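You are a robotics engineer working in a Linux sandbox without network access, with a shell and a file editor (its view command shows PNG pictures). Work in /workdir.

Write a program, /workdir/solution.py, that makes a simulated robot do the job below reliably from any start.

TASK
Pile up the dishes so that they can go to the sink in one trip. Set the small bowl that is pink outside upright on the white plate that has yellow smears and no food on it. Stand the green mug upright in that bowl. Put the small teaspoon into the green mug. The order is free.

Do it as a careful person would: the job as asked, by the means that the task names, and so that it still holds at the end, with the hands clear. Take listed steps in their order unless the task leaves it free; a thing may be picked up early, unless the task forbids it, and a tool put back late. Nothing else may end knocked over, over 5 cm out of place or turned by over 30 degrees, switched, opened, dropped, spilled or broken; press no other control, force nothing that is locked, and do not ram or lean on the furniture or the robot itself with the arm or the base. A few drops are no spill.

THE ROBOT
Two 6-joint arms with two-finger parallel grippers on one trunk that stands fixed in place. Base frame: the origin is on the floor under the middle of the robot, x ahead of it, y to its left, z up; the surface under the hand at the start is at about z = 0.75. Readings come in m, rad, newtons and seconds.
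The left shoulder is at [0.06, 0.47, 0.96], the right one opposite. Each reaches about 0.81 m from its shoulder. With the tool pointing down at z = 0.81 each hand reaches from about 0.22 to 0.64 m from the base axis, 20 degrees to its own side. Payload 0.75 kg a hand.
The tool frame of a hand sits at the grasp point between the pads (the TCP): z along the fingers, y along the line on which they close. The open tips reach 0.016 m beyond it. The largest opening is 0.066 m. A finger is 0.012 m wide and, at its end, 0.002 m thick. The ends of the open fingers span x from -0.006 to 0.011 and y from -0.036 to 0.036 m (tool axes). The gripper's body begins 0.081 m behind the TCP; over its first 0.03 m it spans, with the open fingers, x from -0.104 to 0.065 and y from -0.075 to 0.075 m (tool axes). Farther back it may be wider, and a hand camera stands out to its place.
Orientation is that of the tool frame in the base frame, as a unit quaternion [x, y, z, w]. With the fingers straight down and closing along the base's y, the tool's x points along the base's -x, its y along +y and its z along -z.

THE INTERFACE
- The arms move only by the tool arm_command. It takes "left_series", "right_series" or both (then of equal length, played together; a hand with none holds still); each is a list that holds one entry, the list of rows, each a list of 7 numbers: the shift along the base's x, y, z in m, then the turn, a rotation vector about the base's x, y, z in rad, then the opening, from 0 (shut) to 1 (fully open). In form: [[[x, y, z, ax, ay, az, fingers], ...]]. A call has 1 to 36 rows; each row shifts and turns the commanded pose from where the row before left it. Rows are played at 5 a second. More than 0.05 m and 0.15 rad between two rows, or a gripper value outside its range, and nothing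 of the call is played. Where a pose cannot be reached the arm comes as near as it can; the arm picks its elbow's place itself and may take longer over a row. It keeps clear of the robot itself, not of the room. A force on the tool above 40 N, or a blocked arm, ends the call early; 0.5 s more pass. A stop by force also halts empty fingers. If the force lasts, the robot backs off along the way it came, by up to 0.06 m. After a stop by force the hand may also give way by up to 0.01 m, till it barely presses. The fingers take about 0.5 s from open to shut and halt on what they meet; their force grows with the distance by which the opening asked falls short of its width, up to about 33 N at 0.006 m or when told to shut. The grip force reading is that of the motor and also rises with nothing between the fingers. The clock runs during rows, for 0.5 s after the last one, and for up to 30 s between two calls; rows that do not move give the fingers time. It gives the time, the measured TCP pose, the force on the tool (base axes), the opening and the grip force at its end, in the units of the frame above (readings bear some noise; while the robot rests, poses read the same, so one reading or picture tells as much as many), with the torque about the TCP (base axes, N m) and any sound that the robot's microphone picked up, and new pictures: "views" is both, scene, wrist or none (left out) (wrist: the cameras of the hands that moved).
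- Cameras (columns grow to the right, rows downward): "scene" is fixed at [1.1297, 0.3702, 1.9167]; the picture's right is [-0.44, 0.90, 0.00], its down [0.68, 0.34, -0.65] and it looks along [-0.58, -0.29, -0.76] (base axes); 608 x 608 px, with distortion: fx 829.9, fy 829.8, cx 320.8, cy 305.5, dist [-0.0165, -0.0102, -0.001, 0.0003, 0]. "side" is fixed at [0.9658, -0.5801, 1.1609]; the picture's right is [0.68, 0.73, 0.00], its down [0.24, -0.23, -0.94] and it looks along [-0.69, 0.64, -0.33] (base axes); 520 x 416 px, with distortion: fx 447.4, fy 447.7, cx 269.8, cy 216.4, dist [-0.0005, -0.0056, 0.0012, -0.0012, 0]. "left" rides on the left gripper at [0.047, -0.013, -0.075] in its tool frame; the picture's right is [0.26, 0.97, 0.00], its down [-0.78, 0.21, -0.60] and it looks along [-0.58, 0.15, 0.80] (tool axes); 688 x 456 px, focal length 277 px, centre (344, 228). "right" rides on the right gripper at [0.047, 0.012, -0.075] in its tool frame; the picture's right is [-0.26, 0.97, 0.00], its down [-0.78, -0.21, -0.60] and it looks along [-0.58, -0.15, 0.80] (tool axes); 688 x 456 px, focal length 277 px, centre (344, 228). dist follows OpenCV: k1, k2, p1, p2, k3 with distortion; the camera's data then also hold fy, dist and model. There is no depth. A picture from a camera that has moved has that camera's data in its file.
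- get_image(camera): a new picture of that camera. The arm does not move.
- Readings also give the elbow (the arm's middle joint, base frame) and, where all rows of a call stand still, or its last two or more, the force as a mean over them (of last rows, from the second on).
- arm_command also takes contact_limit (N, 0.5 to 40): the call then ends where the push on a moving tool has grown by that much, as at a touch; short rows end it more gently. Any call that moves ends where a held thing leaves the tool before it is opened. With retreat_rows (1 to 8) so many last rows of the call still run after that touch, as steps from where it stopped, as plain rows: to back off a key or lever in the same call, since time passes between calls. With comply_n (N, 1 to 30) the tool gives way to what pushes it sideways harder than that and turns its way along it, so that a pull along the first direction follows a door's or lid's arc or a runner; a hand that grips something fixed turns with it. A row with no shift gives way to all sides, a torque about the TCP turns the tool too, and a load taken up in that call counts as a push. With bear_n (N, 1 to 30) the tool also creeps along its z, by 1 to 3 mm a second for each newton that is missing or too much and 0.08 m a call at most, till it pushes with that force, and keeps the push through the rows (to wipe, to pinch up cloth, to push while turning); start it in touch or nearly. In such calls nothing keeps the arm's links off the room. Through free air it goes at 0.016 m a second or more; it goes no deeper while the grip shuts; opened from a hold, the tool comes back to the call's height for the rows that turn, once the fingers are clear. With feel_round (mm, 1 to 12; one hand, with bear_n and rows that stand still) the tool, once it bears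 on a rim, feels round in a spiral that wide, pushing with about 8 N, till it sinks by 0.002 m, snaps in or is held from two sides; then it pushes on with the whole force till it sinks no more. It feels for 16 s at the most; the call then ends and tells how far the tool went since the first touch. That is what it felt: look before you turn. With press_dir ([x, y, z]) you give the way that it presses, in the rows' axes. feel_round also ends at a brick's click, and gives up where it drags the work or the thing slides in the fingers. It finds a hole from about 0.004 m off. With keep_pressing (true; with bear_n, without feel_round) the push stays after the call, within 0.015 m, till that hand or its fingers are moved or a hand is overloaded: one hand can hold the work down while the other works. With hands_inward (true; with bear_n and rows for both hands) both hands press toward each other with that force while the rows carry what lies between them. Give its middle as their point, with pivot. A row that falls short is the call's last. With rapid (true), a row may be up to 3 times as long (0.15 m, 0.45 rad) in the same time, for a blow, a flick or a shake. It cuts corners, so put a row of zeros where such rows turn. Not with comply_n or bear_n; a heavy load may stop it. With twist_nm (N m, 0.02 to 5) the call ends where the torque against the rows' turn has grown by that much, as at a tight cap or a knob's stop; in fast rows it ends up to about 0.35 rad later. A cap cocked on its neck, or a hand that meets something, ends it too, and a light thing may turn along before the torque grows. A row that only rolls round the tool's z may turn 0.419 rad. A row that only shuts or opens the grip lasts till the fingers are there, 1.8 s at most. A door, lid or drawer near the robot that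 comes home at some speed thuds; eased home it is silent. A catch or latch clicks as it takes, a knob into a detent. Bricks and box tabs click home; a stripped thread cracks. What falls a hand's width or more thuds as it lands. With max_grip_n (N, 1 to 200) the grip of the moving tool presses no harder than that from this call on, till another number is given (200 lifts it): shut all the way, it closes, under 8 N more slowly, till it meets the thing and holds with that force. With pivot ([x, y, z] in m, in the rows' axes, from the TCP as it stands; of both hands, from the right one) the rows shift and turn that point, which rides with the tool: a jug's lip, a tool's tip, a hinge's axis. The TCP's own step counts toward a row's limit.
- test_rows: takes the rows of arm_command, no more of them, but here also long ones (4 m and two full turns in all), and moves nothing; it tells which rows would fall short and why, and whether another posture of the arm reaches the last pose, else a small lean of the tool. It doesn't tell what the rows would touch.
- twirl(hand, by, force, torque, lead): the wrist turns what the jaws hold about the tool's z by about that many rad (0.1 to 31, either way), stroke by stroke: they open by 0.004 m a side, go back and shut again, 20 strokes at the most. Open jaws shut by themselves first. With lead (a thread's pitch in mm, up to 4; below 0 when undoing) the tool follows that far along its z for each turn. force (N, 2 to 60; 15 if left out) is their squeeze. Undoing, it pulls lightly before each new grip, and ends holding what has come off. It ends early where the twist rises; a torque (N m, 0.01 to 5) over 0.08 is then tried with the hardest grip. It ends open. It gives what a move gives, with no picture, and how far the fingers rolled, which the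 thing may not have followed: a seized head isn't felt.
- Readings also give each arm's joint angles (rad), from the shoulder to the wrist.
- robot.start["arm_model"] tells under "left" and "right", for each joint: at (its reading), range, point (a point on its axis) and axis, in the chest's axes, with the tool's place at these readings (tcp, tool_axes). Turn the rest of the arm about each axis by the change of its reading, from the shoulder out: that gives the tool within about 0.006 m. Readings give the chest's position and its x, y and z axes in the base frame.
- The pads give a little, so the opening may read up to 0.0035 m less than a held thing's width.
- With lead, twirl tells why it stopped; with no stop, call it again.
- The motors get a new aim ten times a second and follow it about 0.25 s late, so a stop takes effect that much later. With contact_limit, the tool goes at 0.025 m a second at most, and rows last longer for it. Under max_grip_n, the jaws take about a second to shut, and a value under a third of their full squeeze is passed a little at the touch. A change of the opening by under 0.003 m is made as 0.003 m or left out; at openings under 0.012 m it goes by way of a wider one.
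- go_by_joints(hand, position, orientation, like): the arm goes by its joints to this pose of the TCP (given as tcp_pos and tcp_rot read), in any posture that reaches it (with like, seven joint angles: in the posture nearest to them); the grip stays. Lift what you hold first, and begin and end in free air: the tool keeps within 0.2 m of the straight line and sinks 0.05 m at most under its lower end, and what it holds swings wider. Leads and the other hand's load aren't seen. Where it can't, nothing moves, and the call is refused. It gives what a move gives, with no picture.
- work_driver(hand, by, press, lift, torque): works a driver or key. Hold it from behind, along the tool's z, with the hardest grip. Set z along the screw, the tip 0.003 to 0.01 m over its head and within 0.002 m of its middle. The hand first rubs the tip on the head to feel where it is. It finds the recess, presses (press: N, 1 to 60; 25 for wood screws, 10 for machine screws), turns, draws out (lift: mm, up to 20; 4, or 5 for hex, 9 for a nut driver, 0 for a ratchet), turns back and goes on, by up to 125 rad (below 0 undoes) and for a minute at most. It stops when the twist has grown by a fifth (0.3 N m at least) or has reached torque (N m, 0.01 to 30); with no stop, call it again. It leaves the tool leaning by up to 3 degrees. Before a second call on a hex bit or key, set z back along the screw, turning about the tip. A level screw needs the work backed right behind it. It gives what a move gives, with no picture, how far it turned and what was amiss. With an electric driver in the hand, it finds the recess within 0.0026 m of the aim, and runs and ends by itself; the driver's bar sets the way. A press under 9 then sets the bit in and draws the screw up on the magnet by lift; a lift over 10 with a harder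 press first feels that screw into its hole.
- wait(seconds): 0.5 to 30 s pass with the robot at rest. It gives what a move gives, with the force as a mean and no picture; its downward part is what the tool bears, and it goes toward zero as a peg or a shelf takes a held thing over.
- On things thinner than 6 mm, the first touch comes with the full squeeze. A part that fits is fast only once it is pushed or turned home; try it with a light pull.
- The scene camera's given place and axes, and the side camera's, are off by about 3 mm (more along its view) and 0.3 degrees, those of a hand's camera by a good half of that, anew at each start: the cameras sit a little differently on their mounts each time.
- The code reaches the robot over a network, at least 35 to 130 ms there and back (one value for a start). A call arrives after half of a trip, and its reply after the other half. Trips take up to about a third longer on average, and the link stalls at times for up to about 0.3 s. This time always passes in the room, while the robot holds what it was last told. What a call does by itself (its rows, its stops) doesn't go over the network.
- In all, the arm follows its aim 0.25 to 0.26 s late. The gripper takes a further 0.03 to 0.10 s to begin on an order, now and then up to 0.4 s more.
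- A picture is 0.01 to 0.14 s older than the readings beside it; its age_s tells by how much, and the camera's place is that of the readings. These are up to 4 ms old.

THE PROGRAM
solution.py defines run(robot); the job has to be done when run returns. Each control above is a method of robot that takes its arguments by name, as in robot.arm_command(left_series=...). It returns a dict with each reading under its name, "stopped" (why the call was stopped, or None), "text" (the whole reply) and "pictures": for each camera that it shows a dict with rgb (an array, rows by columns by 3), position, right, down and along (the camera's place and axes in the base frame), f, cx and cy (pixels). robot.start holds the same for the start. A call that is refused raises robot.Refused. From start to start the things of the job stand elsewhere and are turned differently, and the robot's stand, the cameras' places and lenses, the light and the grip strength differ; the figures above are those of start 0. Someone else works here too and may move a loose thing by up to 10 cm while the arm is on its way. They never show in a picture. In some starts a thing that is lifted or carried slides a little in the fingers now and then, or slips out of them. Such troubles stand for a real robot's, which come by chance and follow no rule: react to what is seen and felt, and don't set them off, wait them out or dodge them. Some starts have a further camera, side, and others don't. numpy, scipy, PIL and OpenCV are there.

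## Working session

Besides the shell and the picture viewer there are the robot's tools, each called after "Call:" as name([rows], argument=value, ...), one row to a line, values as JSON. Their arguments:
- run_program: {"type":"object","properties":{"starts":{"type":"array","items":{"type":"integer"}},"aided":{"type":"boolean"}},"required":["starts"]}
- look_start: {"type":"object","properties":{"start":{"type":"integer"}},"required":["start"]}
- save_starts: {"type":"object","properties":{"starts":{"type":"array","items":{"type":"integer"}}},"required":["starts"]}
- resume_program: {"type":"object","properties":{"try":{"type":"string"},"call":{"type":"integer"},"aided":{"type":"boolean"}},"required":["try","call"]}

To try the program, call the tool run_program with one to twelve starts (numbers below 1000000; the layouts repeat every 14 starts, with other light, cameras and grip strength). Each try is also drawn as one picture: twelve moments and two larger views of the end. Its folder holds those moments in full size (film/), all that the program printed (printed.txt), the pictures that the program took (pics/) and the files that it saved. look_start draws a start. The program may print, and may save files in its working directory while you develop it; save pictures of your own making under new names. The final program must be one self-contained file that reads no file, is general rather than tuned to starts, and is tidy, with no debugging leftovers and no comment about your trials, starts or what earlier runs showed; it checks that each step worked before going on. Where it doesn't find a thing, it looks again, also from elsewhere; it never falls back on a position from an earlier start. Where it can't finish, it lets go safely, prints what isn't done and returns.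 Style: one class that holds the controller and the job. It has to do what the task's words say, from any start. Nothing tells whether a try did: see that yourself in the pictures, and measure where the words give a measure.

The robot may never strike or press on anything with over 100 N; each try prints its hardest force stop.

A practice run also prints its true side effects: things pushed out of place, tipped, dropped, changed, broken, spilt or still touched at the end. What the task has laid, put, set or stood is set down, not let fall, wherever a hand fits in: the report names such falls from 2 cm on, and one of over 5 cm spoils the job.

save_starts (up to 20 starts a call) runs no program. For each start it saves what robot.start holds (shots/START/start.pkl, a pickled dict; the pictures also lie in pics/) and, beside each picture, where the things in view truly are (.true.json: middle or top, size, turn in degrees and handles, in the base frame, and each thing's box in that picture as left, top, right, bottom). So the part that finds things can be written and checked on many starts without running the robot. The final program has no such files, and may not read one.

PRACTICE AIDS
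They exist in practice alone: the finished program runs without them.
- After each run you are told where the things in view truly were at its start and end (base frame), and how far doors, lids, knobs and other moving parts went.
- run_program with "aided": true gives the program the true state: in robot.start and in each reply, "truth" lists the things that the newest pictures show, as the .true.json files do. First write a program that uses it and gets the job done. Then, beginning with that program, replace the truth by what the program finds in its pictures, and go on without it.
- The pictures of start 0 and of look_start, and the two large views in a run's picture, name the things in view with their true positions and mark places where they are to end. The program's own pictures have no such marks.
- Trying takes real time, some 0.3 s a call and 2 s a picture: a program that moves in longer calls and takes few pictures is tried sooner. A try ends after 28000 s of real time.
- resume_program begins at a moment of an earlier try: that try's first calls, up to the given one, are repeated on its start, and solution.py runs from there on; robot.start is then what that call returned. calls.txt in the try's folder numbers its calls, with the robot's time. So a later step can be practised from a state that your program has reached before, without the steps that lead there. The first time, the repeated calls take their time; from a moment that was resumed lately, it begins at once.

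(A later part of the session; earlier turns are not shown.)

```bash
cd /workdir && sed -n 268,450p src/d_job.py
```

```text
        if not self.note_spoon(free, SPOON_AREA) and known is not None and not self.spoon_put:
            self.note_spoon(free, around(known, 0.07), 0.2)

    def look(self, hand):
        """Fit the hand's true pose, what it holds and what stands around to the scene
        picture and the hand's own. Gives, for each camera, the round things it bears out."""
        scene, wrist = self.snap('scene'), self.snap(hand)
        read, mount = forward(hand, self.joints[hand]), wrist.mount
        moved = np.abs(self.joints[hand] - self.checked_at[hand]).max()
        doubt = self.doubt[hand] + np.diag(np.square([min(0.001 + 0.006 * moved, 0.006)] * 3
                                                     + [min(0.01 + 0.03 * moved, 0.035)] * 3))
        error, held = self.error[hand], self.held if self.held and self.held.name in ROUND else None

        background = wrist
        if held:
            downward = np.r_[-read[2, :3] * (1, 0, 1) * SLIDE[held.name], 0.0, 0.0, 0.0]
            in_hand = np.diag(np.square([0.003, 0.002, 0.003, 0.08, 0.08, 0.05])) + np.outer(downward, downward)
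            slide = searched(lambda x, slack: evidence(wrist, held.name, nudged(np.eye(4), x) @ held.pose, slack, mount),
                             np.zeros(6), in_hand)
            self.things[held.name] = nudged(read, error) @ nudged(np.eye(4), slide) @ held.pose
            background = behind(wrist, {held.name: self.things[held.name]}, 4)

        for name, frame in self.standing().items():
            if name == 'mug' and self.stacked(name) or shows(self.uncovered(scene, name), name, frame):
                continue
            if self.relocate(scene, name, around(frame, 0.13), 0.3):
                self.rest_on_support(scene, name)
        standing = self.standing()

        def agreement(errors, slack):
            cameras = nudged(read, errors) @ mount
            return sum(evidence(background, name, np.broadcast_to(frame, cameras.shape), slack, cameras)
                       for name, frame in standing.items())

        found = searched(agreement, error, doubt)
        wrist.camera = nudged(read, found) @ mount
        if 'mug' in standing and self.stacked('mug'):
            frame, favoured = self.seated_mug(scene, background)
            if favoured:
                standing['mug'] = self.things['mug'] = frame
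        names = list(standing) + ([held.name] if held else [])
        if held:
            self.things[held.name] = nudged(read, found) @ nudged(np.eye(4), slide) @ held.pose

        def sightings():
            views = [(camera, name, self.uncovered(view, name)) for camera, view in (('scene', scene), (hand, wrist)) for name in names]
            return [(camera, name, view) for camera, name, view in views if shows(view, name, self.things[name], slack=4)]

        seen = sightings()

        def state(x):
            tool = nudged(read, error + x[:6])
            frames = {name: nudged(frame, x[6 + 6 * i:12 + 6 * i]) for i, (name, frame) in enumerate(standing.items())}
            if held:
                frames[held.name] = tool @ nudged(np.eye(4), x[-6:]) @ held.pose
            return frames, {'scene': scene.camera, hand: tool @ mount}

        def drawn(x):
            frames, cameras = state(x)
            return [(view, name, frames[name], cameras[camera]) for camera, name, view in seen]

        priors = [doubt] + [np.diag(self.freedom(name, 0.003) ** 2) for name in standing] + ([in_hand] if held else [])
        x = np.r_[found - error, np.zeros(6 * len(standing)), slide if held else []]
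        if seen:
            x, covariance = fit_outlines(drawn, x, np.linalg.inv(block_diag(*priors)), (5, 4, 3, 2, 2))
            frames, cameras = state(x)
            self.things.update(frames)
            if any(camera == hand and name in standing for camera, name, _ in seen):
                self.checks[hand].append((self.joints[hand], error + x[:6], covariance[:6, :6]))
            self.checked_at[hand], self.error[hand], self.doubt[hand] = self.joints[hand], error + x[:6], covariance[:6, :6]
            if held:
                held.pose = nudged(np.eye(4), x[-6:]) @ held.pose
        wrist.camera = self.tool(hand) @ mount
        seen = sightings()
        for _, name, view in seen:
            if name == 'mug' and name in standing:
                self.note_handle(view)
        return SimpleNamespace(hand=hand, scene=scene, wrist=wrist, anywhere={name for _, name, _ in seen},
                               in_wrist={name for camera, name, _ in seen if camera == hand})

    # ---- planning

    def obstacles(self, *leave_out):
        leave_out += (self.held.name,) if self.held else ()
        return np.concatenate([self.clutter] + [cylinders(name, frame) for name, frame in self.things.items()
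                                                if name not in leave_out])

    def turn_costs(self, name, frames):
        """What speaks against the way a thing is turned in its support. The spoon should lean away from
        the mug's handle, so as not to rock the mug, and across the scene picture, so that a swing shows."""
        costs = SIDE_ON_WEIGHT[name] * np.clip(1 - side_on(self.backdrop, frames) / 0.8, 0, 1) ** 2
        if name == 'spoon':
            costs += np.interp(unit(frames[:, :3, 0] * (1, 1, 0)) @ self.things['mug'][:3, 0], (0.15, 0.75), (1.5, 0.0))
        return costs * (frames[:, 2, 3] > TABLE + 0.018)

    def hold_costs(self, hand, name, frames, holds, most=1.0):
        """What it costs to hold a thing at each of these poses in each of these ways; inf where it can't be."""
        tools = frames[:, None] @ holds
        hanging = hangs(frames)[:, None]
        rise = 0.055 + 0.1 * hanging + 0.035 * (name == 'mug') * (frames[:, 2:3, 3] > TABLE + 0.015)
        stages = np.stack([tools, standing_off(tools), shifted(tools, rise[..., None] * UP)])
        joints = self.solve(hand, stages)
        strains = strain(joints).max(0)
        usable = (strains < most) & (np.ptp(joints, axis=0).max(-1) < 1.0)
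        if name == 'spoon':
            usable &= ~hanging | (placed(holds, 0.016 * UP[None])[:, 0, 0] < -0.008)
        else:
            usable &= (joints[0, ..., 2] > LIFTING_ELBOW / most) | (frames[:, 2:3, 3] < TABLE + 0.003)
        costs = np.full(usable.shape, np.inf)
        tools = tools[usable]
        fingers = self.obstacles(name, 'plate') if name == 'bowl' else self.obstacles(name)
        room = np.minimum(clearance(placed(tools, BODY), np.r_[self.obstacles(name), TABLE_TOP]),
                          clearance(placed(tools, FINGERS), fingers) + (0.025 if hanging.any() else 0.008))
        risk = 3 * np.clip((0.04 - room) / 0.028, 0, 1) ** 2 + 1.5 * unseen(self.backdrop, placed(tools, BODY)).any(-1)
        effort = 1.5 * strains ** 2 + 5 * stretch(joints).max(0) ** 2 + self.turn_costs(name, frames)[:, None]
        costs[usable] = np.where(room > 0.012, effort[usable] + risk, np.inf)
        return costs, joints[0]

    def route(self, hand, name, hold, start, goal):
        """The joint path on which an upright thing is carried over the others to above its goal, or None."""
        swing = (yaw_of(goal @ np.linalg.inv(start)) + np.pi) % (2 * np.pi) - np.pi
        share = np.linspace(0, 1, 30)
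        points = np.r_[underside(name), placed(hold, BODY)]
        for angle in (swing, swing - 2 * np.pi * np.sign(swing)):
            frames = pose(start[:3, 3] + share[:, None] * (goal[:3, 3] - start[:3, 3]),
                          about('z', angle * (share - 1) + yaw_of(goal)))
            frames = nudged(frames, np.outer(1 - share, np.r_[0.0, 0.0, 0.0, turn_between(frames[0], start)]))
            rises = rise_over(placed(frames, points), np.r_[self.obstacles(name), TABLE_TOP], 0.022)
            path = self.solve(hand, shifted(frames, ramped(rises, frames[:, :3, 3])[:, None] * UP) @ hold)
            if self.smooth(path):
                return path
        return None

    def cheapest(self, way, name, goals, onward):
        """The cheapest hand, grasp and goal with which a thing can be carried; `onward` is each goal's own cost."""
        takes, holds, risks = grasps(name)
        options = []
        for hand in HANDS:
            first, start = self.hold_costs(hand, name, self.things[name][None], takes)
            first = first[0] + risks * (1.0 if way == 'direct' else 0.5)
            usable = np.argsort(first)[:min(np.isfinite(first).sum(), 40000 // len(goals))]
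            second, end = self.hold_costs(hand, name, goals, holds[usable])
            total = first[usable] + second + onward[:, None] + 0.08 * np.square(end - start[:, usable])[..., 3:].sum(-1)
            for goal, hold in zip(*np.unravel_index(np.argsort(total, axis=None)[:60], total.shape)):
                options.append(SimpleNamespace(way=way, cost=total[goal, hold], hand=hand, goal=goals[goal],
                                               take=takes[usable[hold]], hold=holds[usable[hold]]))
        for option in sorted((option for option in options if option.cost < np.inf), key=lambda option: option.cost):
            gripped = self.things[name] @ option.take @ np.linalg.inv(option.hold)
            if hangs(option.goal) or self.route(option.hand, name, option.hold, gripped, option.goal) is not None:
                return option
        return SimpleNamespace(cost=np.inf)

    def free_spots(self, name):
        """Poses on the table amid the dishes at which a thing can be left for another grasp, and what each costs."""
        frame, obstacles = self.things[name], self.obstacles(name)
        spots = on_level(((0.32, 0.6), (-0.3, 0.26)), 0.05)
        room = clearance(spots[:, None, :3, 3] - UP, obstacles)
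        spots = spots[room >= min(0.095, room.max())]
        spots = (spots[:, None] @ pose(rotation=about('z', circle(12 if name == 'spoon' else 4)))).reshape(-1, 4, 4)
        ways = np.linspace(frame[:3, 3], spots[:, :3, 3], 12, axis=1)
        over_others = np.clip(1 - clearance(ways - UP, obstacles) / 0.05, 0, 2)
        return spots, 3.0 * apart(spots, frame) + over_others + 0.1 * marks_under(self.backdrop, name, frame, spots)

    def onward_costs(self, name, spots, goals):
        """What it would cost to bring a thing from each of these spots to its support."""
        takes, holds, risks = grasps(name)
        costs = np.full(len(spots), np.inf)
        for hand in HANDS:
            last = self.hold_costs(hand, name, goals, holds)[0].min(0) + risks
            usable = np.argsort(last)[:40]
            costs = np.minimum(costs, (self.hold_costs(hand, name, spots, takes[usable])[0] + last[usable]).min(1))
        return costs

    def plan(self, name, aside=False):
        """Which hand takes a thing how, and where it goes: directly to its support, or first to a free spot."""
        goals = resting_poses(name, self.things[SUPPORT[name]])
        options = [self.cheapest('direct', name, goals, np.full(len(goals), np.inf if aside else 0.0))]
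        if options[0].cost > 4.0:
            spots, costs = self.free_spots(name)
            options.append(self.cheapest('relay', name, spots, 3.0 + costs + self.onward_costs(name, spots, goals)))
        best = min(options, key=lambda option: option.cost)
        if best.cost == np.inf:
            self.false_spoons += [self.spoon_found] * (name == 'spoon')
```

View /workdir/runs/039_start201/film.png

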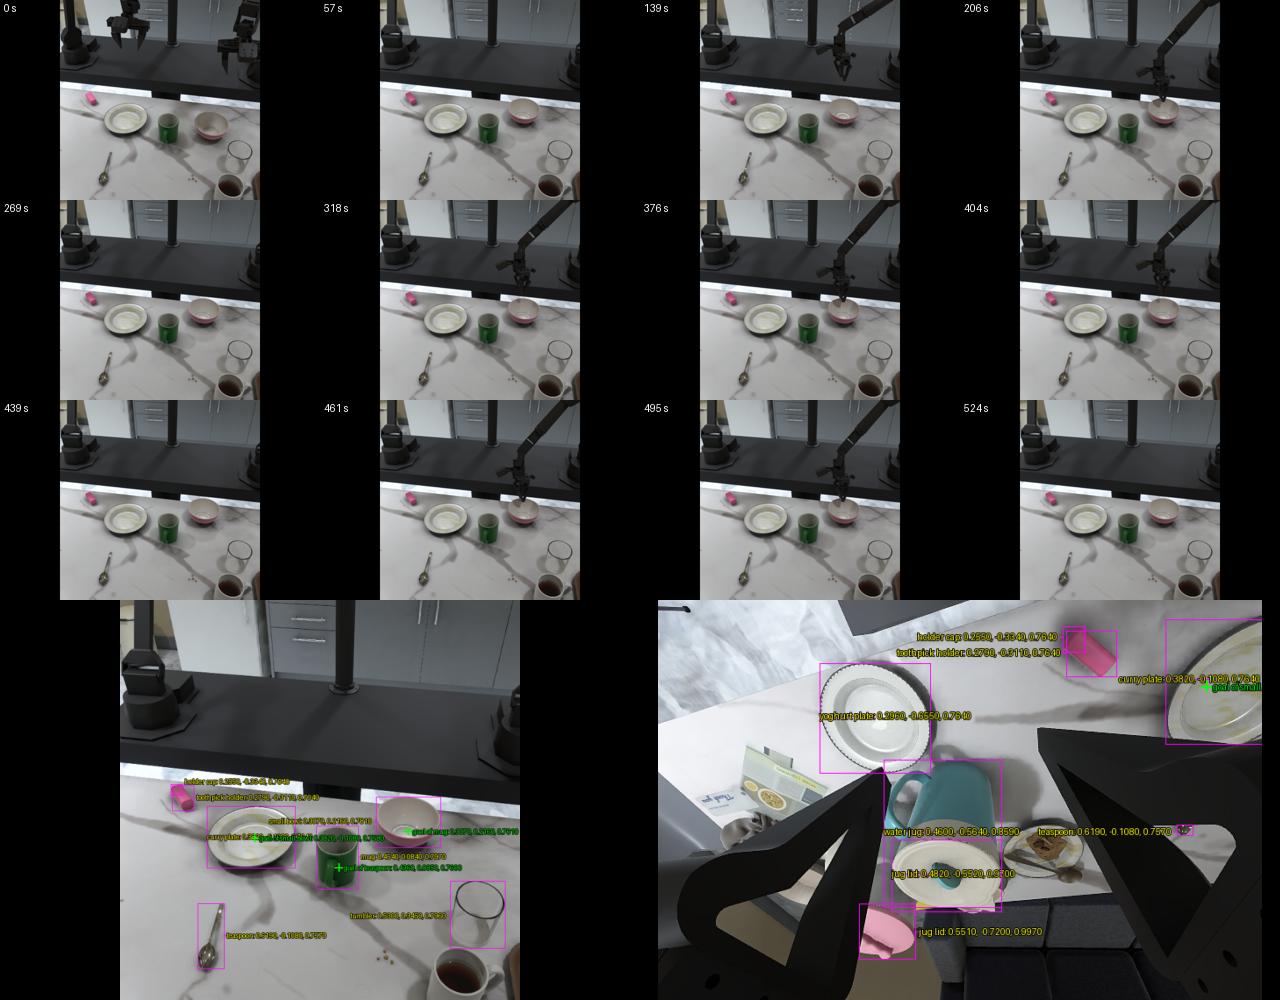

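```bash
cd /workdir && head -60 runs/039_start201/calls.txt | cut -c1-200; cat src/z_dev.py; cat build.sh
```

```text
1 2.6 s arm_command
2 6.6 s arm_command
3 6.7 s get_image
4 12.8 s arm_command
5 12.9 s get_image
6 13.1 s get_image
7 15.5 s arm_command
8 15.6 s get_image
9 15.8 s get_image
10 19.0 s arm_command
11 19.2 s get_image
12 19.4 s get_image
13 21.6 s arm_command
14 21.7 s get_image
15 21.9 s get_image
16 23.5 s arm_command
17 25.1 s arm_command
18 25.9 s arm_command
19 26.7 s arm_command
20 27.6 s arm_command
21 27.7 s get_image
22 27.8 s get_image
23 30.2 s arm_command
24 31.6 s arm_command
25 32.6 s arm_command
26 34.3 s arm_command
27 35.1 s arm_command
28 35.9 s arm_command
29 36.7 s arm_command
30 36.8 s get_image
31 37.0 s get_image
32 39.4 s arm_command
33 40.8 s arm_command
34 41.8 s arm_command
35 43.5 s arm_command
36 44.5 s arm_command
37 45.3 s arm_command
38 46.1 s arm_command
39 46.2 s get_image
40 46.4 s get_image
41 48.7 s arm_command
42 49.7 s arm_command
43 51.3 s arm_command
44 53.6 s arm_command
45 57.4 s arm_command
46 57.5 s get_image
47 62.3 s arm_command
48 62.4 s get_image
49 62.6 s get_image
50 64.9 s arm_command
51 65.0 s get_image
52 65.1 s get_image
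53 66.7 s arm_command
54 68.1 s arm_command
55 69.0 s arm_command
56 69.8 s arm_command
57 70.6 s arm_command
58 70.7 s get_image
59 70.8 s get_image
60 73.2 s arm_command


# ---- dev tail
import copy as _copy, pickle as _pickle, traceback as _tb, time as _time
np.set_printoptions(precision=3, suppress=True, linewidth=200)
_NM = {'curry plate': 'plate', 'small bowl': 'bowl', 'mug': 'mug', 'teaspoon': 'spoon'}


class _Spy:
    def __init__(s, robot):
        s.r = robot; s.start = robot.start; s.Refused = robot.Refused; s.n = 0; s.log = []; s.truth = {}; s.inhand = None; s.last = robot.start
        s.keep('start', {}, robot.start)

    def keep(s, name, kw, rep):
        small = {k: v for k, v in rep.items() if k != 'pictures'}
        small['pictures'] = {c: {k: v for k, v in p.items() if k != 'rgb'} for c, p in (rep.get('pictures') or {}).items()}
        s.log.append((s.n, name, kw, small)); s.last = rep if "clock" in rep else s.last
        T = rep.get('truth')
        if isinstance(T, dict): T = T.get('things')
        for t in T or []:
            if t['name'] in _NM and not (t['name'] == 'mug' and abs(t['yaw'] - 110) < 0.2 and t['centre'][0] > 0.6): s.truth[_NM[t['name']]] = t
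        if rep.get('stopped'): print(s.n, 'STOPPED', rep['stopped'][:70])
        job = getattr(s, 'job', None) if 'job' in vars(s) else None
        if job and job.held and 'clock' in rep and job.held.name in s.truth:
            h, t = job.held.hand, s.truth[job.held.name]
            job.take_readings(rep); tool = job.tool(h)
            c = (np.array(t['centre']) - tool[:3, 3]) @ tool[:3, :3] * 1000
            now = np.r_[c, job.gap[h] * 4000]
            if s.inhand is None or s.inhand[0] is not job.held: s.inhand = (job.held, now)
            if np.abs(now - s.inhand[1]).max() > 7: print(s.n, 'SLIDE', job.held.name, np.round(now - s.inhand[1])[:3], 'g%.4f T%d z%.3f' % (job.gap[h], t['tilt'], t['centre'][2]))
            s.inhand = (job.held, now)

    def __getattr__(s, name):
        def call(**kw):
            s.n += 1
            rep = getattr(s.r, name)(**kw); s.keep(name, kw, rep); return rep
        return call


class _Dev(DishPiler):
    snaps = []

    def state(self):
        return _copy.deepcopy({k: v for k, v in vars(self).items() if k not in ('robot', 'plan', 'backdrop')})

    def show(self, tag):
        out = []
        for n, f in self.things.items():
            t = self.robot.truth.get(n)
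            held = self.held and self.held.name == n
            if held or tag == 'SURVEY' or n == getattr(self, 'now', None):
                s = '%s%s (%.3f %.3f %.3f t%.0f)' % (n[0], '*' if held else '', *f[:3, 3], tilt_of(f))
                if t:
                    c = placed(f, np.array([{'plate': (0, 0, .014), 'bowl': (0, 0, .031), 'mug': (.019, 0, .0475), 'spoon': (0, 0, .007)}[n]]))[0]
                    s += '[%.0f %.0f %.0f T%d]' % (*(1000 * (c - t['centre'])), t['tilt'])
                out.append(s)
        print(self.robot.n, '%.0fs' % self.robot.last['clock'], tag, ' '.join(out))

    def look(self, hand):
        before, n = self.state(), self.robot.n
        seen = super().look(hand)
        if self.held: self.things[self.held.name] = self.tool(hand) @ self.held.pose
        self.snaps.append(('look', hand, n, before, self.state(), dict(self.robot.truth)))
        self.show('look %s S:%s W:%s e%s r%s g%.4f' % (hand[0], ''.join(sorted(x[0] for x in seen.anywhere)), ''.join(sorted(x[0] for x in seen.in_wrist)),
                  np.round(self.error[hand][:3] * 1000).astype(int).tolist(), np.round(np.degrees(self.error[hand][3:]), 1).tolist(), self.gap[hand]))
        return seen

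    def survey(self):
        for hand in HANDS:
            self.park(hand)
        before, n = self.state(), self.robot.n
        out = super().survey()
        self.snaps.append(('survey', None, n, before, self.state(), dict(self.robot.truth)))
        self.show('SURVEY')
        return out

    def sight(self, hand, name, height_known=False):
        before, n = self.state(), self.robot.n
        try:
            super().sight(hand, name, height_known)
        finally:
            if name == 'spoon':
                self.snaps.append(('sight', hand, n, before, self.state(), dict(self.robot.truth)))
                self.show('sight z%.3f' % self.tool(hand)[2, 3])

    def undone(self):
        out = super().undone(); print('UNDONE', out); return out

    def plan(self, name, aside=False):
        p = super().plan(name, aside); self.now = name
        print('PLAN', name, p.hand, '%.2f' % p.cost, p.way, 'elbow %.2f' % self.solve(p.hand, self.things[name] @ p.take)[2], 'tilt %.0f %.0f' % (180 - tilt_of(self.things[name] @ p.hold), 180 - tilt_of(p.goal @ p.hold)), 'along %.0f skew %.0f' % (1000 * placed(p.hold, 0.016 * UP[None])[0, 0], np.degrees(turn_between(p.hold, p.take)[2])) if name == 'spoon' else '')
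        return p

    def land(self, hand, expected, beyond):
        n = self.robot.n
        out = super().land(hand, expected, beyond)
        print(self.robot.n, 'land', np.round([1000 * (e[3][hand + '_tcp_pos'][2] + self.error[hand][2] - expected) for e in self.robot.log if e[0] >= n and 'clock' in e[3]], 1))
        return out

    def settle(self, hand, goal, tolerance=0.003):
        n = self.robot.n; e0 = np.linalg.norm(goal[:3, 3] - self.tool(hand)[:3, 3])
        super().settle(hand, goal, tolerance)
        self.snaps.append(('settle', e0, self.robot.n - n, np.linalg.norm(goal[:3, 3] - self.tool(hand)[:3, 3]), tolerance))


_Job = _Dev


def run(robot):
    spy = _Spy(robot); t0 = _time.time()
    try:
        spy.job = _Job(spy); spy.job.run()
    except Exception:
        print(_tb.format_exc()[-900:])
    print(' ' * 2600); print('TILTS', {k[0]: v['tilt'] for k, v in spy.truth.items()})
    print('END calls', spy.n, 'clock', spy.last['clock'], 'cpu %.0f' % _time.process_time())
    _pickle.dump((spy.log, _Dev.snaps), open('log.pkl', 'wb'))
#!/bin/sh
cd /workdir
case "$1" in
final) cat src/[a-d]_*.py > solution.py;;
exp) cat src/[a-d]_*.py src/z_dev.py src/y_exp.py > solution.py;;
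*) cat src/[a-d]_*.py src/z_dev.py > solution.py;;
esac
python -c "import ast;ast.parse(open('solution.py').read())" && wc -l solution.py
```

```bash
cd /workdir && python - <<'E'
from PIL import Image
ims=[Image.open(f'runs/039_start201/pics/{n}.png').convert('RGB') for n in ['011_left','017_left','025_left','035_left']]
W=Image.new('RGB',(688*2,456*2))
for i,m in enumerate(ims): W.paste(m,((i%2)*688,(i//2)*456))
W.save('viz/a.png')
E
./build.sh
```

```text
1698 solution.py
```

View /workdir/viz/a.png

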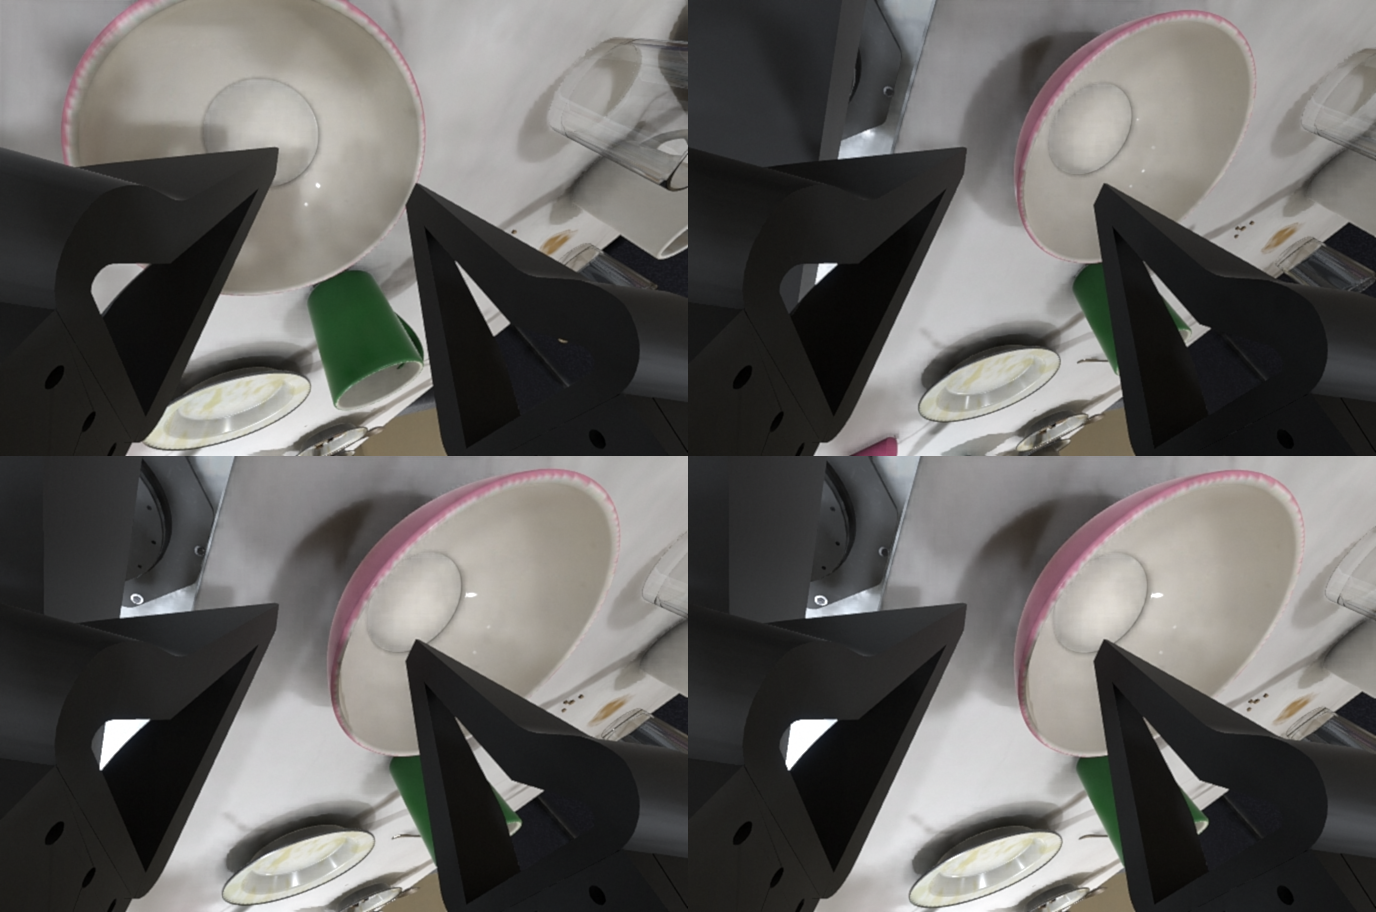

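Call:
run_program(starts=[201,202,204,206,207], aided=true)

```text
start 201: the program ran to its end; ended at 170 s after 113 calls; force stops 0; side effects: none; picture: runs/040_start201/film.png
truly, at the start (base frame, m): small bowl middle [0.389, 0.251, 0.781], turned 11.0 degrees; curry plate middle [0.382, -0.108, 0.764], turned -100.0 degrees; mug middle [0.454, 0.084, 0.797], turned -3.0 degrees; teaspoon middle [0.619, -0.108, 0.757], turned 7.0 degrees; tumbler middle [0.53, 0.345, 0.796], turned -90.0 degrees; toothpick holder middle [0.279, -0.311, 0.764], turned -46.0 degrees; holder cap middle [0.255, -0.334, 0.764], turned -49.0 degrees; mug middle [0.665, 0.325, 0.797], turned 110.0 degrees; bread crumb middle [0.61, 0.2, 0.752], turned -90.0 degrees; bread crumb middle [0.617, 0.211, 0.752], turned 10.0 degrees
truly, at the end (base frame, m): small bowl middle [0.381, -0.114, 0.786], turned -33.0 degrees; curry plate middle [0.382, -0.108, 0.764], turned -100.0 degrees; mug middle [0.391, -0.118, 0.821], turned -30.0 degrees; teaspoon middle [0.36, -0.1, 0.839], turned -35.0 degrees; jug lid middle [0.482, -0.552, 0.97], turned 28.0 degrees; water jug middle [0.46, -0.564, 0.859], turned 28.0 degrees; holder cap middle [0.255, -0.334, 0.764], turned -49.0 degrees; toothpick holder middle [0.279, -0.311, 0.764], turned -46.0 degrees; yoghurt plate middle [0.296, -0.655, 0.764], turned -15.0 degrees; jug lid middle [0.551, -0.72, 0.997], turned 2.0 degrees; tumbler middle [0.53, 0.345, 0.796], turned -90.0 degrees; water jug middle [0.529, -0.721, 0.869], turned 2.0 degrees
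                                                                                                                                                                                                                                                                                                                                                                                                                                                                                                                                                                                                                                                                                                                                                                                                                                                                                                                                                                                                                                                                                                                                                                                                                                                                                                                                                                                                                                                                                                                                                                                                                                                                                                                                                                                                                                                                                                                                                                                                                                                                                                                                                                                                                                                                                                                                                                                                                                                                                                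                          
TILTS {'b': 0, 'p': 0, 'm': 4, 's': 62}
END calls 113 clock 170.1 cpu 18

start 202: the program ran to its end; ended at 220 s after 148 calls; force stops 0; side effects: none; picture: runs/040_start202/film.png
truly, at the start (base frame, m): small bowl middle [0.33, 0.241, 0.781], turned 34.0 degrees; curry plate middle [0.288, -0.006, 0.764], turned -61.0 degrees; mug middle [0.659, 0.148, 0.797], turned 59.0 degrees; teaspoon middle [0.577, -0.072, 0.757], turned -107.0 degrees; toothpick holder middle [0.279, -0.211, 0.764], turned -46.0 degrees; holder cap middle [0.255, -0.234, 0.764], turned -49.0 degrees; jug lid middle [0.482, -0.452, 0.97], turned 28.0 degrees; water jug middle [0.46, -0.464, 0.859], turned 28.0 degrees; chicken scrap middle [0.63, -0.282, 0.765], turned -117.0 degrees
truly, at the end (base frame, m): small bowl middle [0.287, -0.009, 0.786], turned 17.0 degrees; curry plate middle [0.288, -0.006, 0.764], turned -61.0 degrees; mug middle [0.296, -0.012, 0.821], turned -4.0 degrees; teaspoon middle [0.265, 0.003, 0.843], turned -43.0 degrees; jug lid middle [0.482, -0.452, 0.97], turned 28.0 degrees; water jug middle [0.46, -0.464, 0.859], turned 28.0 degrees; yoghurt plate middle [0.296, -0.555, 0.764], turned -15.0 degrees; jug lid middle [0.551, -0.62, 0.997], turned 2.0 degrees; holder cap middle [0.255, -0.234, 0.764], turned -49.0 degrees; water jug middle [0.529, -0.621, 0.869], turned 2.0 degrees; tumbler middle [0.53, 0.445, 0.796], turned -90.0 degrees; toothpick holder middle [0.279, -0.211, 0.764], turned -46.0 degrees
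                                                                                                                                                                                                                                                                                                                                                                                                                                                                                                                                                                                                                                                                                                                                                                                                                                                                                                                                                                                                                                                                                                                                                                                                                                                                                                                                                                                                                                                                                                                                                                                                                                                                                                                                                                                                                                                                                                                                                                                                                                                                                                                                                                                                                                                                                                                                                                                                                                                                                                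                          
TILTS {'b': 0, 'p': 0, 'm': 0, 's': 66}
END calls 148 clock 220.4 cpu 21

start 204: the program ran to its end; ended at 252 s after 158 calls; force stops 0; side effects: none; picture: runs/040_start204/film.png
truly, at the start (base frame, m): small bowl middle [0.278, 0.146, 0.781], turned 94.0 degrees; curry plate middle [0.34, -0.224, 0.764], turned -120.0 degrees; mug middle [0.648, -0.099, 0.797], turned -139.0 degrees; teaspoon middle [0.621, -0.366, 0.757], turned -176.0 degrees; tumbler middle [0.53, 0.245, 0.796], turned -90.0 degrees; toothpick holder middle [0.279, -0.411, 0.764], turned -46.0 degrees; holder cap middle [0.255, -0.434, 0.764], turned -49.0 degrees; mug middle [0.665, 0.225, 0.797], turned 110.0 degrees
truly, at the end (base frame, m): small bowl middle [0.338, -0.22, 0.786], turned 13.0 degrees; curry plate middle [0.34, -0.224, 0.764], turned -120.0 degrees; mug middle [0.338, -0.228, 0.821], turned -91.0 degrees; teaspoon middle [0.353, -0.217, 0.843], turned 140.0 degrees; jug lid middle [0.482, -0.652, 0.97], turned 28.0 degrees; holder cap middle [0.255, -0.434, 0.764], turned -49.0 degrees; toothpick holder middle [0.279, -0.411, 0.764], turned -46.0 degrees; water jug middle [0.46, -0.664, 0.859], turned 28.0 degrees; yoghurt plate middle [0.296, -0.755, 0.764], turned -15.0 degrees
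                                                                                                                                                                                                                                                                                                                                                                                                                                                                                                                                                                                                                                                                                                                                                                                                                                                                                                                                                                                                                                                                                                                                                                                                                                                                                                                                                                                                                                                                                                                                                                                                                                                                                                                                                                                                                                                                                                                                                                                                                                                                                                                                                                                                                                                                                                                                                                                                                                                                                                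                          
TILTS {'b': 0, 'p': 0, 'm': 3, 's': 62}
END calls 158 clock 252.0 cpu 23

start 206: the program ran to its end; ended at 168 s after 116 calls; force stops 0; side effects: none; picture: runs/040_start206/film.png
truly, at the start (base frame, m): small bowl middle [0.278, -0.033, 0.781], turned 32.0 degrees; curry plate middle [0.342, -0.304, 0.764], turned 53.0 degrees; mug middle [0.524, -0.231, 0.797], turned -90.0 degrees; teaspoon middle [0.616, -0.245, 0.757], turned 98.0 degrees; toothpick holder middle [0.279, -0.511, 0.764], turned -46.0 degrees; holder cap middle [0.255, -0.534, 0.764], turned -49.0 degrees; tumbler middle [0.53, 0.145, 0.796], turned -90.0 degrees; bread crumb middle [0.61, 0.0, 0.752], turned -90.0 degrees
truly, at the end (base frame, m): small bowl middle [0.347, -0.299, 0.786], turned 0.0 degrees; curry plate middle [0.342, -0.304, 0.764], turned 53.0 degrees; mug middle [0.351, -0.308, 0.821], turned -71.0 degrees; teaspoon middle [0.333, -0.278, 0.841], turned -61.0 degrees; toothpick holder middle [0.279, -0.511, 0.764], turned -46.0 degrees; holder cap middle [0.255, -0.534, 0.764], turned -49.0 degrees; jug lid middle [0.482, -0.752, 0.97], turned 28.0 degrees; water jug middle [0.46, -0.764, 0.859], turned 28.0 degrees
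                                                                                                                                                                                                                                                                                                                                                                                                                                                                                                                                                                                                                                                                                                                                                                                                                                                                                                                                                                                                                                                                                                                                                                                                                                                                                                                                                                                                                                                                                                                                                                                                                                                                                                                                                                                                                                                                                                                                                                                                                                                                                                                                                                                                                                                                                                                                                                                                                                                                                                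                          
TILTS {'b': 0, 'p': 0, 'm': 4, 's': 95}
END calls 116 clock 167.5 cpu 17

start 207: the program ran to its end; ended at 219 s after 140 calls; force stops 0; side effects: none; picture: runs/040_start207/film.png
truly, at the start (base frame, m): small bowl middle [0.422, 0.145, 0.781], turned 34.0 degrees; curry plate middle [0.301, -0.099, 0.764], turned 79.0 degrees; mug middle [0.643, 0.088, 0.797], turned -134.0 degrees; teaspoon middle [0.529, -0.125, 0.757], turned 50.0 degrees; toothpick holder middle [0.279, -0.261, 0.764], turned -46.0 degrees; holder cap middle [0.255, -0.284, 0.764], turned -49.0 degrees; bread crumb middle [0.598, 0.247, 0.752], turned 60.0 degrees; tumbler middle [0.53, 0.395, 0.796], turned -90.0 degrees; jug lid middle [0.482, -0.502, 0.97], turned 28.0 degrees; bread crumb middle [0.614, 0.237, 0.752], turned -40.0 degrees; bread crumb middle [0.61, 0.25, 0.752], turned -90.0 degrees; bread crumb middle [0.617, 0.261, 0.752], turned 10.0 degrees; water jug middle [0.46, -0.514, 0.859], turned 28.0 degrees
truly, at the end (base frame, m): small bowl middle [0.303, -0.101, 0.786], turned 18.0 degrees; curry plate middle [0.301, -0.099, 0.764], turned 79.0 degrees; mug middle [0.295, -0.099, 0.821], turned 161.0 degrees; teaspoon middle [0.321, -0.119, 0.843], turned 135.0 degrees; jug lid middle [0.482, -0.502, 0.97], turned 28.0 degrees; water jug middle [0.46, -0.514, 0.859], turned 28.0 degrees; yoghurt plate middle [0.296, -0.605, 0.764], turned -15.0 degrees; holder cap middle [0.255, -0.284, 0.764], turned -49.0 degrees; jug lid middle [0.551, -0.67, 0.997], turned 2.0 degrees; toothpick holder middle [0.279, -0.261, 0.764], turned -46.0 degrees; water jug middle [0.529, -0.671, 0.869], turned 2.0 degrees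; tumbler middle [0.53, 0.395, 0.796], turned -90.0 degrees
                                                                                                                                                                                                                                                                                                                                                                                                                                                                                                                                                                                                                                                                                                                                                                                                                                                                                                                                                                                                                                                                                                                                                                                                                                                                                                                                                                                                                                                                                                                                                                                                                                                                                                                                                                                                                                                                                                                                                                                                                                                                                                                                                                                                                                                                                                                                                                                                                                    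                                                                                      
TILTS {'b': 0, 'p': 0, 'm': 3, 's': 65}
END calls 140 clock 218.6 cpu 20
```

```bash
cd /workdir && for s in 201; do grep -v '^ *$' runs/040_start$s/printed.txt | cut -c1-170 | head -24; done; grep -H -E "SLIDE|STOPPED|Trouble" runs/040_start20*/printed.txt | cut -c1-170; cat runs/039_start201/pics/025_left.json
```

```text
3 7s SURVEY m (0.446 0.085 0.750 t0)[11 1 0 T0] b (0.396 0.250 0.750 t0)[7 -1 -0 T0] p (0.392 -0.107 0.750 t0)[10 1 -0 T0] s (0.636 -0.104 0.750 t0)[17 4 0 T0]
UNDONE ['bowl', 'mug', 'spoon']
PLAN bowl left 0.14 direct elbow 2.18 tilt 20 20 
6 12s look l S:bmp W:bmp e[12, 1, -1] r[2.1, 0.3, 0.7] g0.0500 b (0.396 0.250 0.750 t0)[7 -1 0 T0]
9 15s look l S:bmp W:bmp e[12, 2, -2] r[1.9, 0.2, 0.6] g0.0500 b (0.396 0.250 0.750 t0)[7 -1 0 T0]
13 19s look l S:bmp W:bp e[12, 2, -3] r[1.9, -0.2, 0.4] g0.0500 b (0.396 0.250 0.750 t0)[7 -1 0 T0]
17 23s look l S:bmp W:bmp e[12, 2, -2] r[1.9, -0.0, 0.3] g0.0105 b* (0.393 0.257 0.762 t5)[6 -2 -7 T1]
20 31s look l S:bmp W:bp e[13, 5, -4] r[2.1, -0.3, 0.7] g0.0105 b* (0.394 -0.105 0.804 t1)[9 4 -2 T5]
23 34s look l S:bmp W:bp e[14, 5, -4] r[2.0, -0.3, 0.8] g0.0105 b* (0.391 -0.107 0.778 t0)[10 4 -3 T4]
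29 land [ 9.8  5.9  2.3  0.  -0.3]
33 52s SURVEY m (0.446 0.085 0.750 t0)[10 -4 0 T0] b (0.391 -0.112 0.755 t0)[10 2 -0 T0] p (0.392 -0.107 0.750 t0)[10 1 -0 T0] s (0.637 -0.103 0.750 t0)[18 5 0 T0]
UNDONE ['mug', 'spoon']
36 57s look l S:bmp W:bmp e[9, 6, -11] r[0.2, 1.0, -0.8] g0.0659 b (0.391 -0.112 0.755 t0)[10 2 0 T0]
PLAN mug left 1.90 direct elbow 1.73 tilt 35 35 
39 62s look l S:bmp W:m e[17, 0, -7] r[2.6, -0.2, 0.7] g0.0420 m (0.446 0.085 0.750 t0)[11 -1 1 T0]
43 65s look l S:bmp W:m e[17, 1, -7] r[2.5, -0.2, 0.5] g0.0420 m (0.446 0.085 0.750 t0)[11 -1 0 T0]
47 70s look l S:bmp W:m e[17, 1, -5] r[2.4, 0.1, 0.5] g0.0420 m (0.446 0.085 0.750 t0)[11 -1 0 T0]
52 75s look l S:bmp W:m e[16, 2, -4] r[2.5, 0.0, 0.4] g0.0055 m* (0.444 0.089 0.775 t2)[8 -0 -1 T4]
56 81s look l S:bmp W:m e[16, 2, -6] r[2.1, 0.5, 0.3] g0.0055 m* (0.382 -0.111 0.842 t2)[10 0 0 T3]
59 84s look l S:bmp W:bmp e[16, 3, -5] r[2.8, 0.9, 0.5] g0.0055 m* (0.380 -0.107 0.797 t0)[9 1 0 T2]
65 land [10.1  5.6  2.1  0.8  0.  -0.3]
69 101s SURVEY m (0.381 -0.111 0.774 t3)[7 -0 0 T4] b (0.390 -0.112 0.755 t0)[9 2 -0 T0] p (0.392 -0.107 0.750 t0)[10 1 -0 T0] s (0.636 -0.104 0.750 t0)[17 4 0 T0]
UNDONE ['spoon']
PLAN spoon right 1.62 direct elbow 0.93 tilt 27 45 along -33 skew 0
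runs/040_start201/printed.txt:91 SLIDE spoon [-2. -8.  8.] g0.0064 T74 z0.999
runs/040_start202/printed.txt:18 SLIDE bowl [1. 6. 7.] g0.0088 T5 z0.835
runs/040_start202/printed.txt:28 SLIDE bowl [-0.  2. -2.] g0.0035 T6 z0.789
runs/040_start202/printed.txt:53 SLIDE mug [7. 3. 2.] g0.0059 T1 z0.891
runs/040_start202/printed.txt:125 SLIDE spoon [-2. 11. -2.] g0.0066 T73 z1.004
runs/040_start204/printed.txt:138 SLIDE spoon [  4.  -7. -10.] g0.0070 T73 z1.010
runs/040_start206/printed.txt:18 SLIDE bowl [-3. 10.  0.] g0.0104 T6 z0.848
runs/040_start206/printed.txt:23 SLIDE bowl [  4. -10.  -2.] g0.0104 T4 z0.840
runs/040_start206/printed.txt:53 SLIDE mug [-0. -1.  7.] g0.0037 T3 z0.889
runs/040_start206/printed.txt:96 SLIDE spoon [10. -3. -6.] g0.0015 T100 z0.915
runs/040_start206/printed.txt:97 SLIDE spoon [13. -4.  6.] g0.0015 T96 z1.011
runs/040_start207/printed.txt:56 SLIDE mug [5. 8. 5.] g0.0076 T1 z0.882
runs/040_start207/printed.txt:94 STOPPED stopped in row 12 (right hand): the held thing left the tool; the comm
runs/040_start207/printed.txt:94 SLIDE spoon [ 51. -11.  69.] g0.0000 T18 z0.757
runs/040_start207/printed.txt:Trouble: the right arm was stopped: stopped in row 12 (right hand): the held thing left the tool; the commanded pose is now the measured one
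runs/040_start207/printed.txt:120 SLIDE spoon [10.  6.  4.] g0.0068 T68 z1.001
{"position": [0.1888, 0.2328, 0.8873], "right": [0.816, 0.4955, 0.2979], "down": [0.2069, -0.7314, 0.6498], "along": [0.5398, -0.4686, -0.6992], "f": 277.0, "cx": 344.0, "cy": 228.0, "age_s": 0.039}
```

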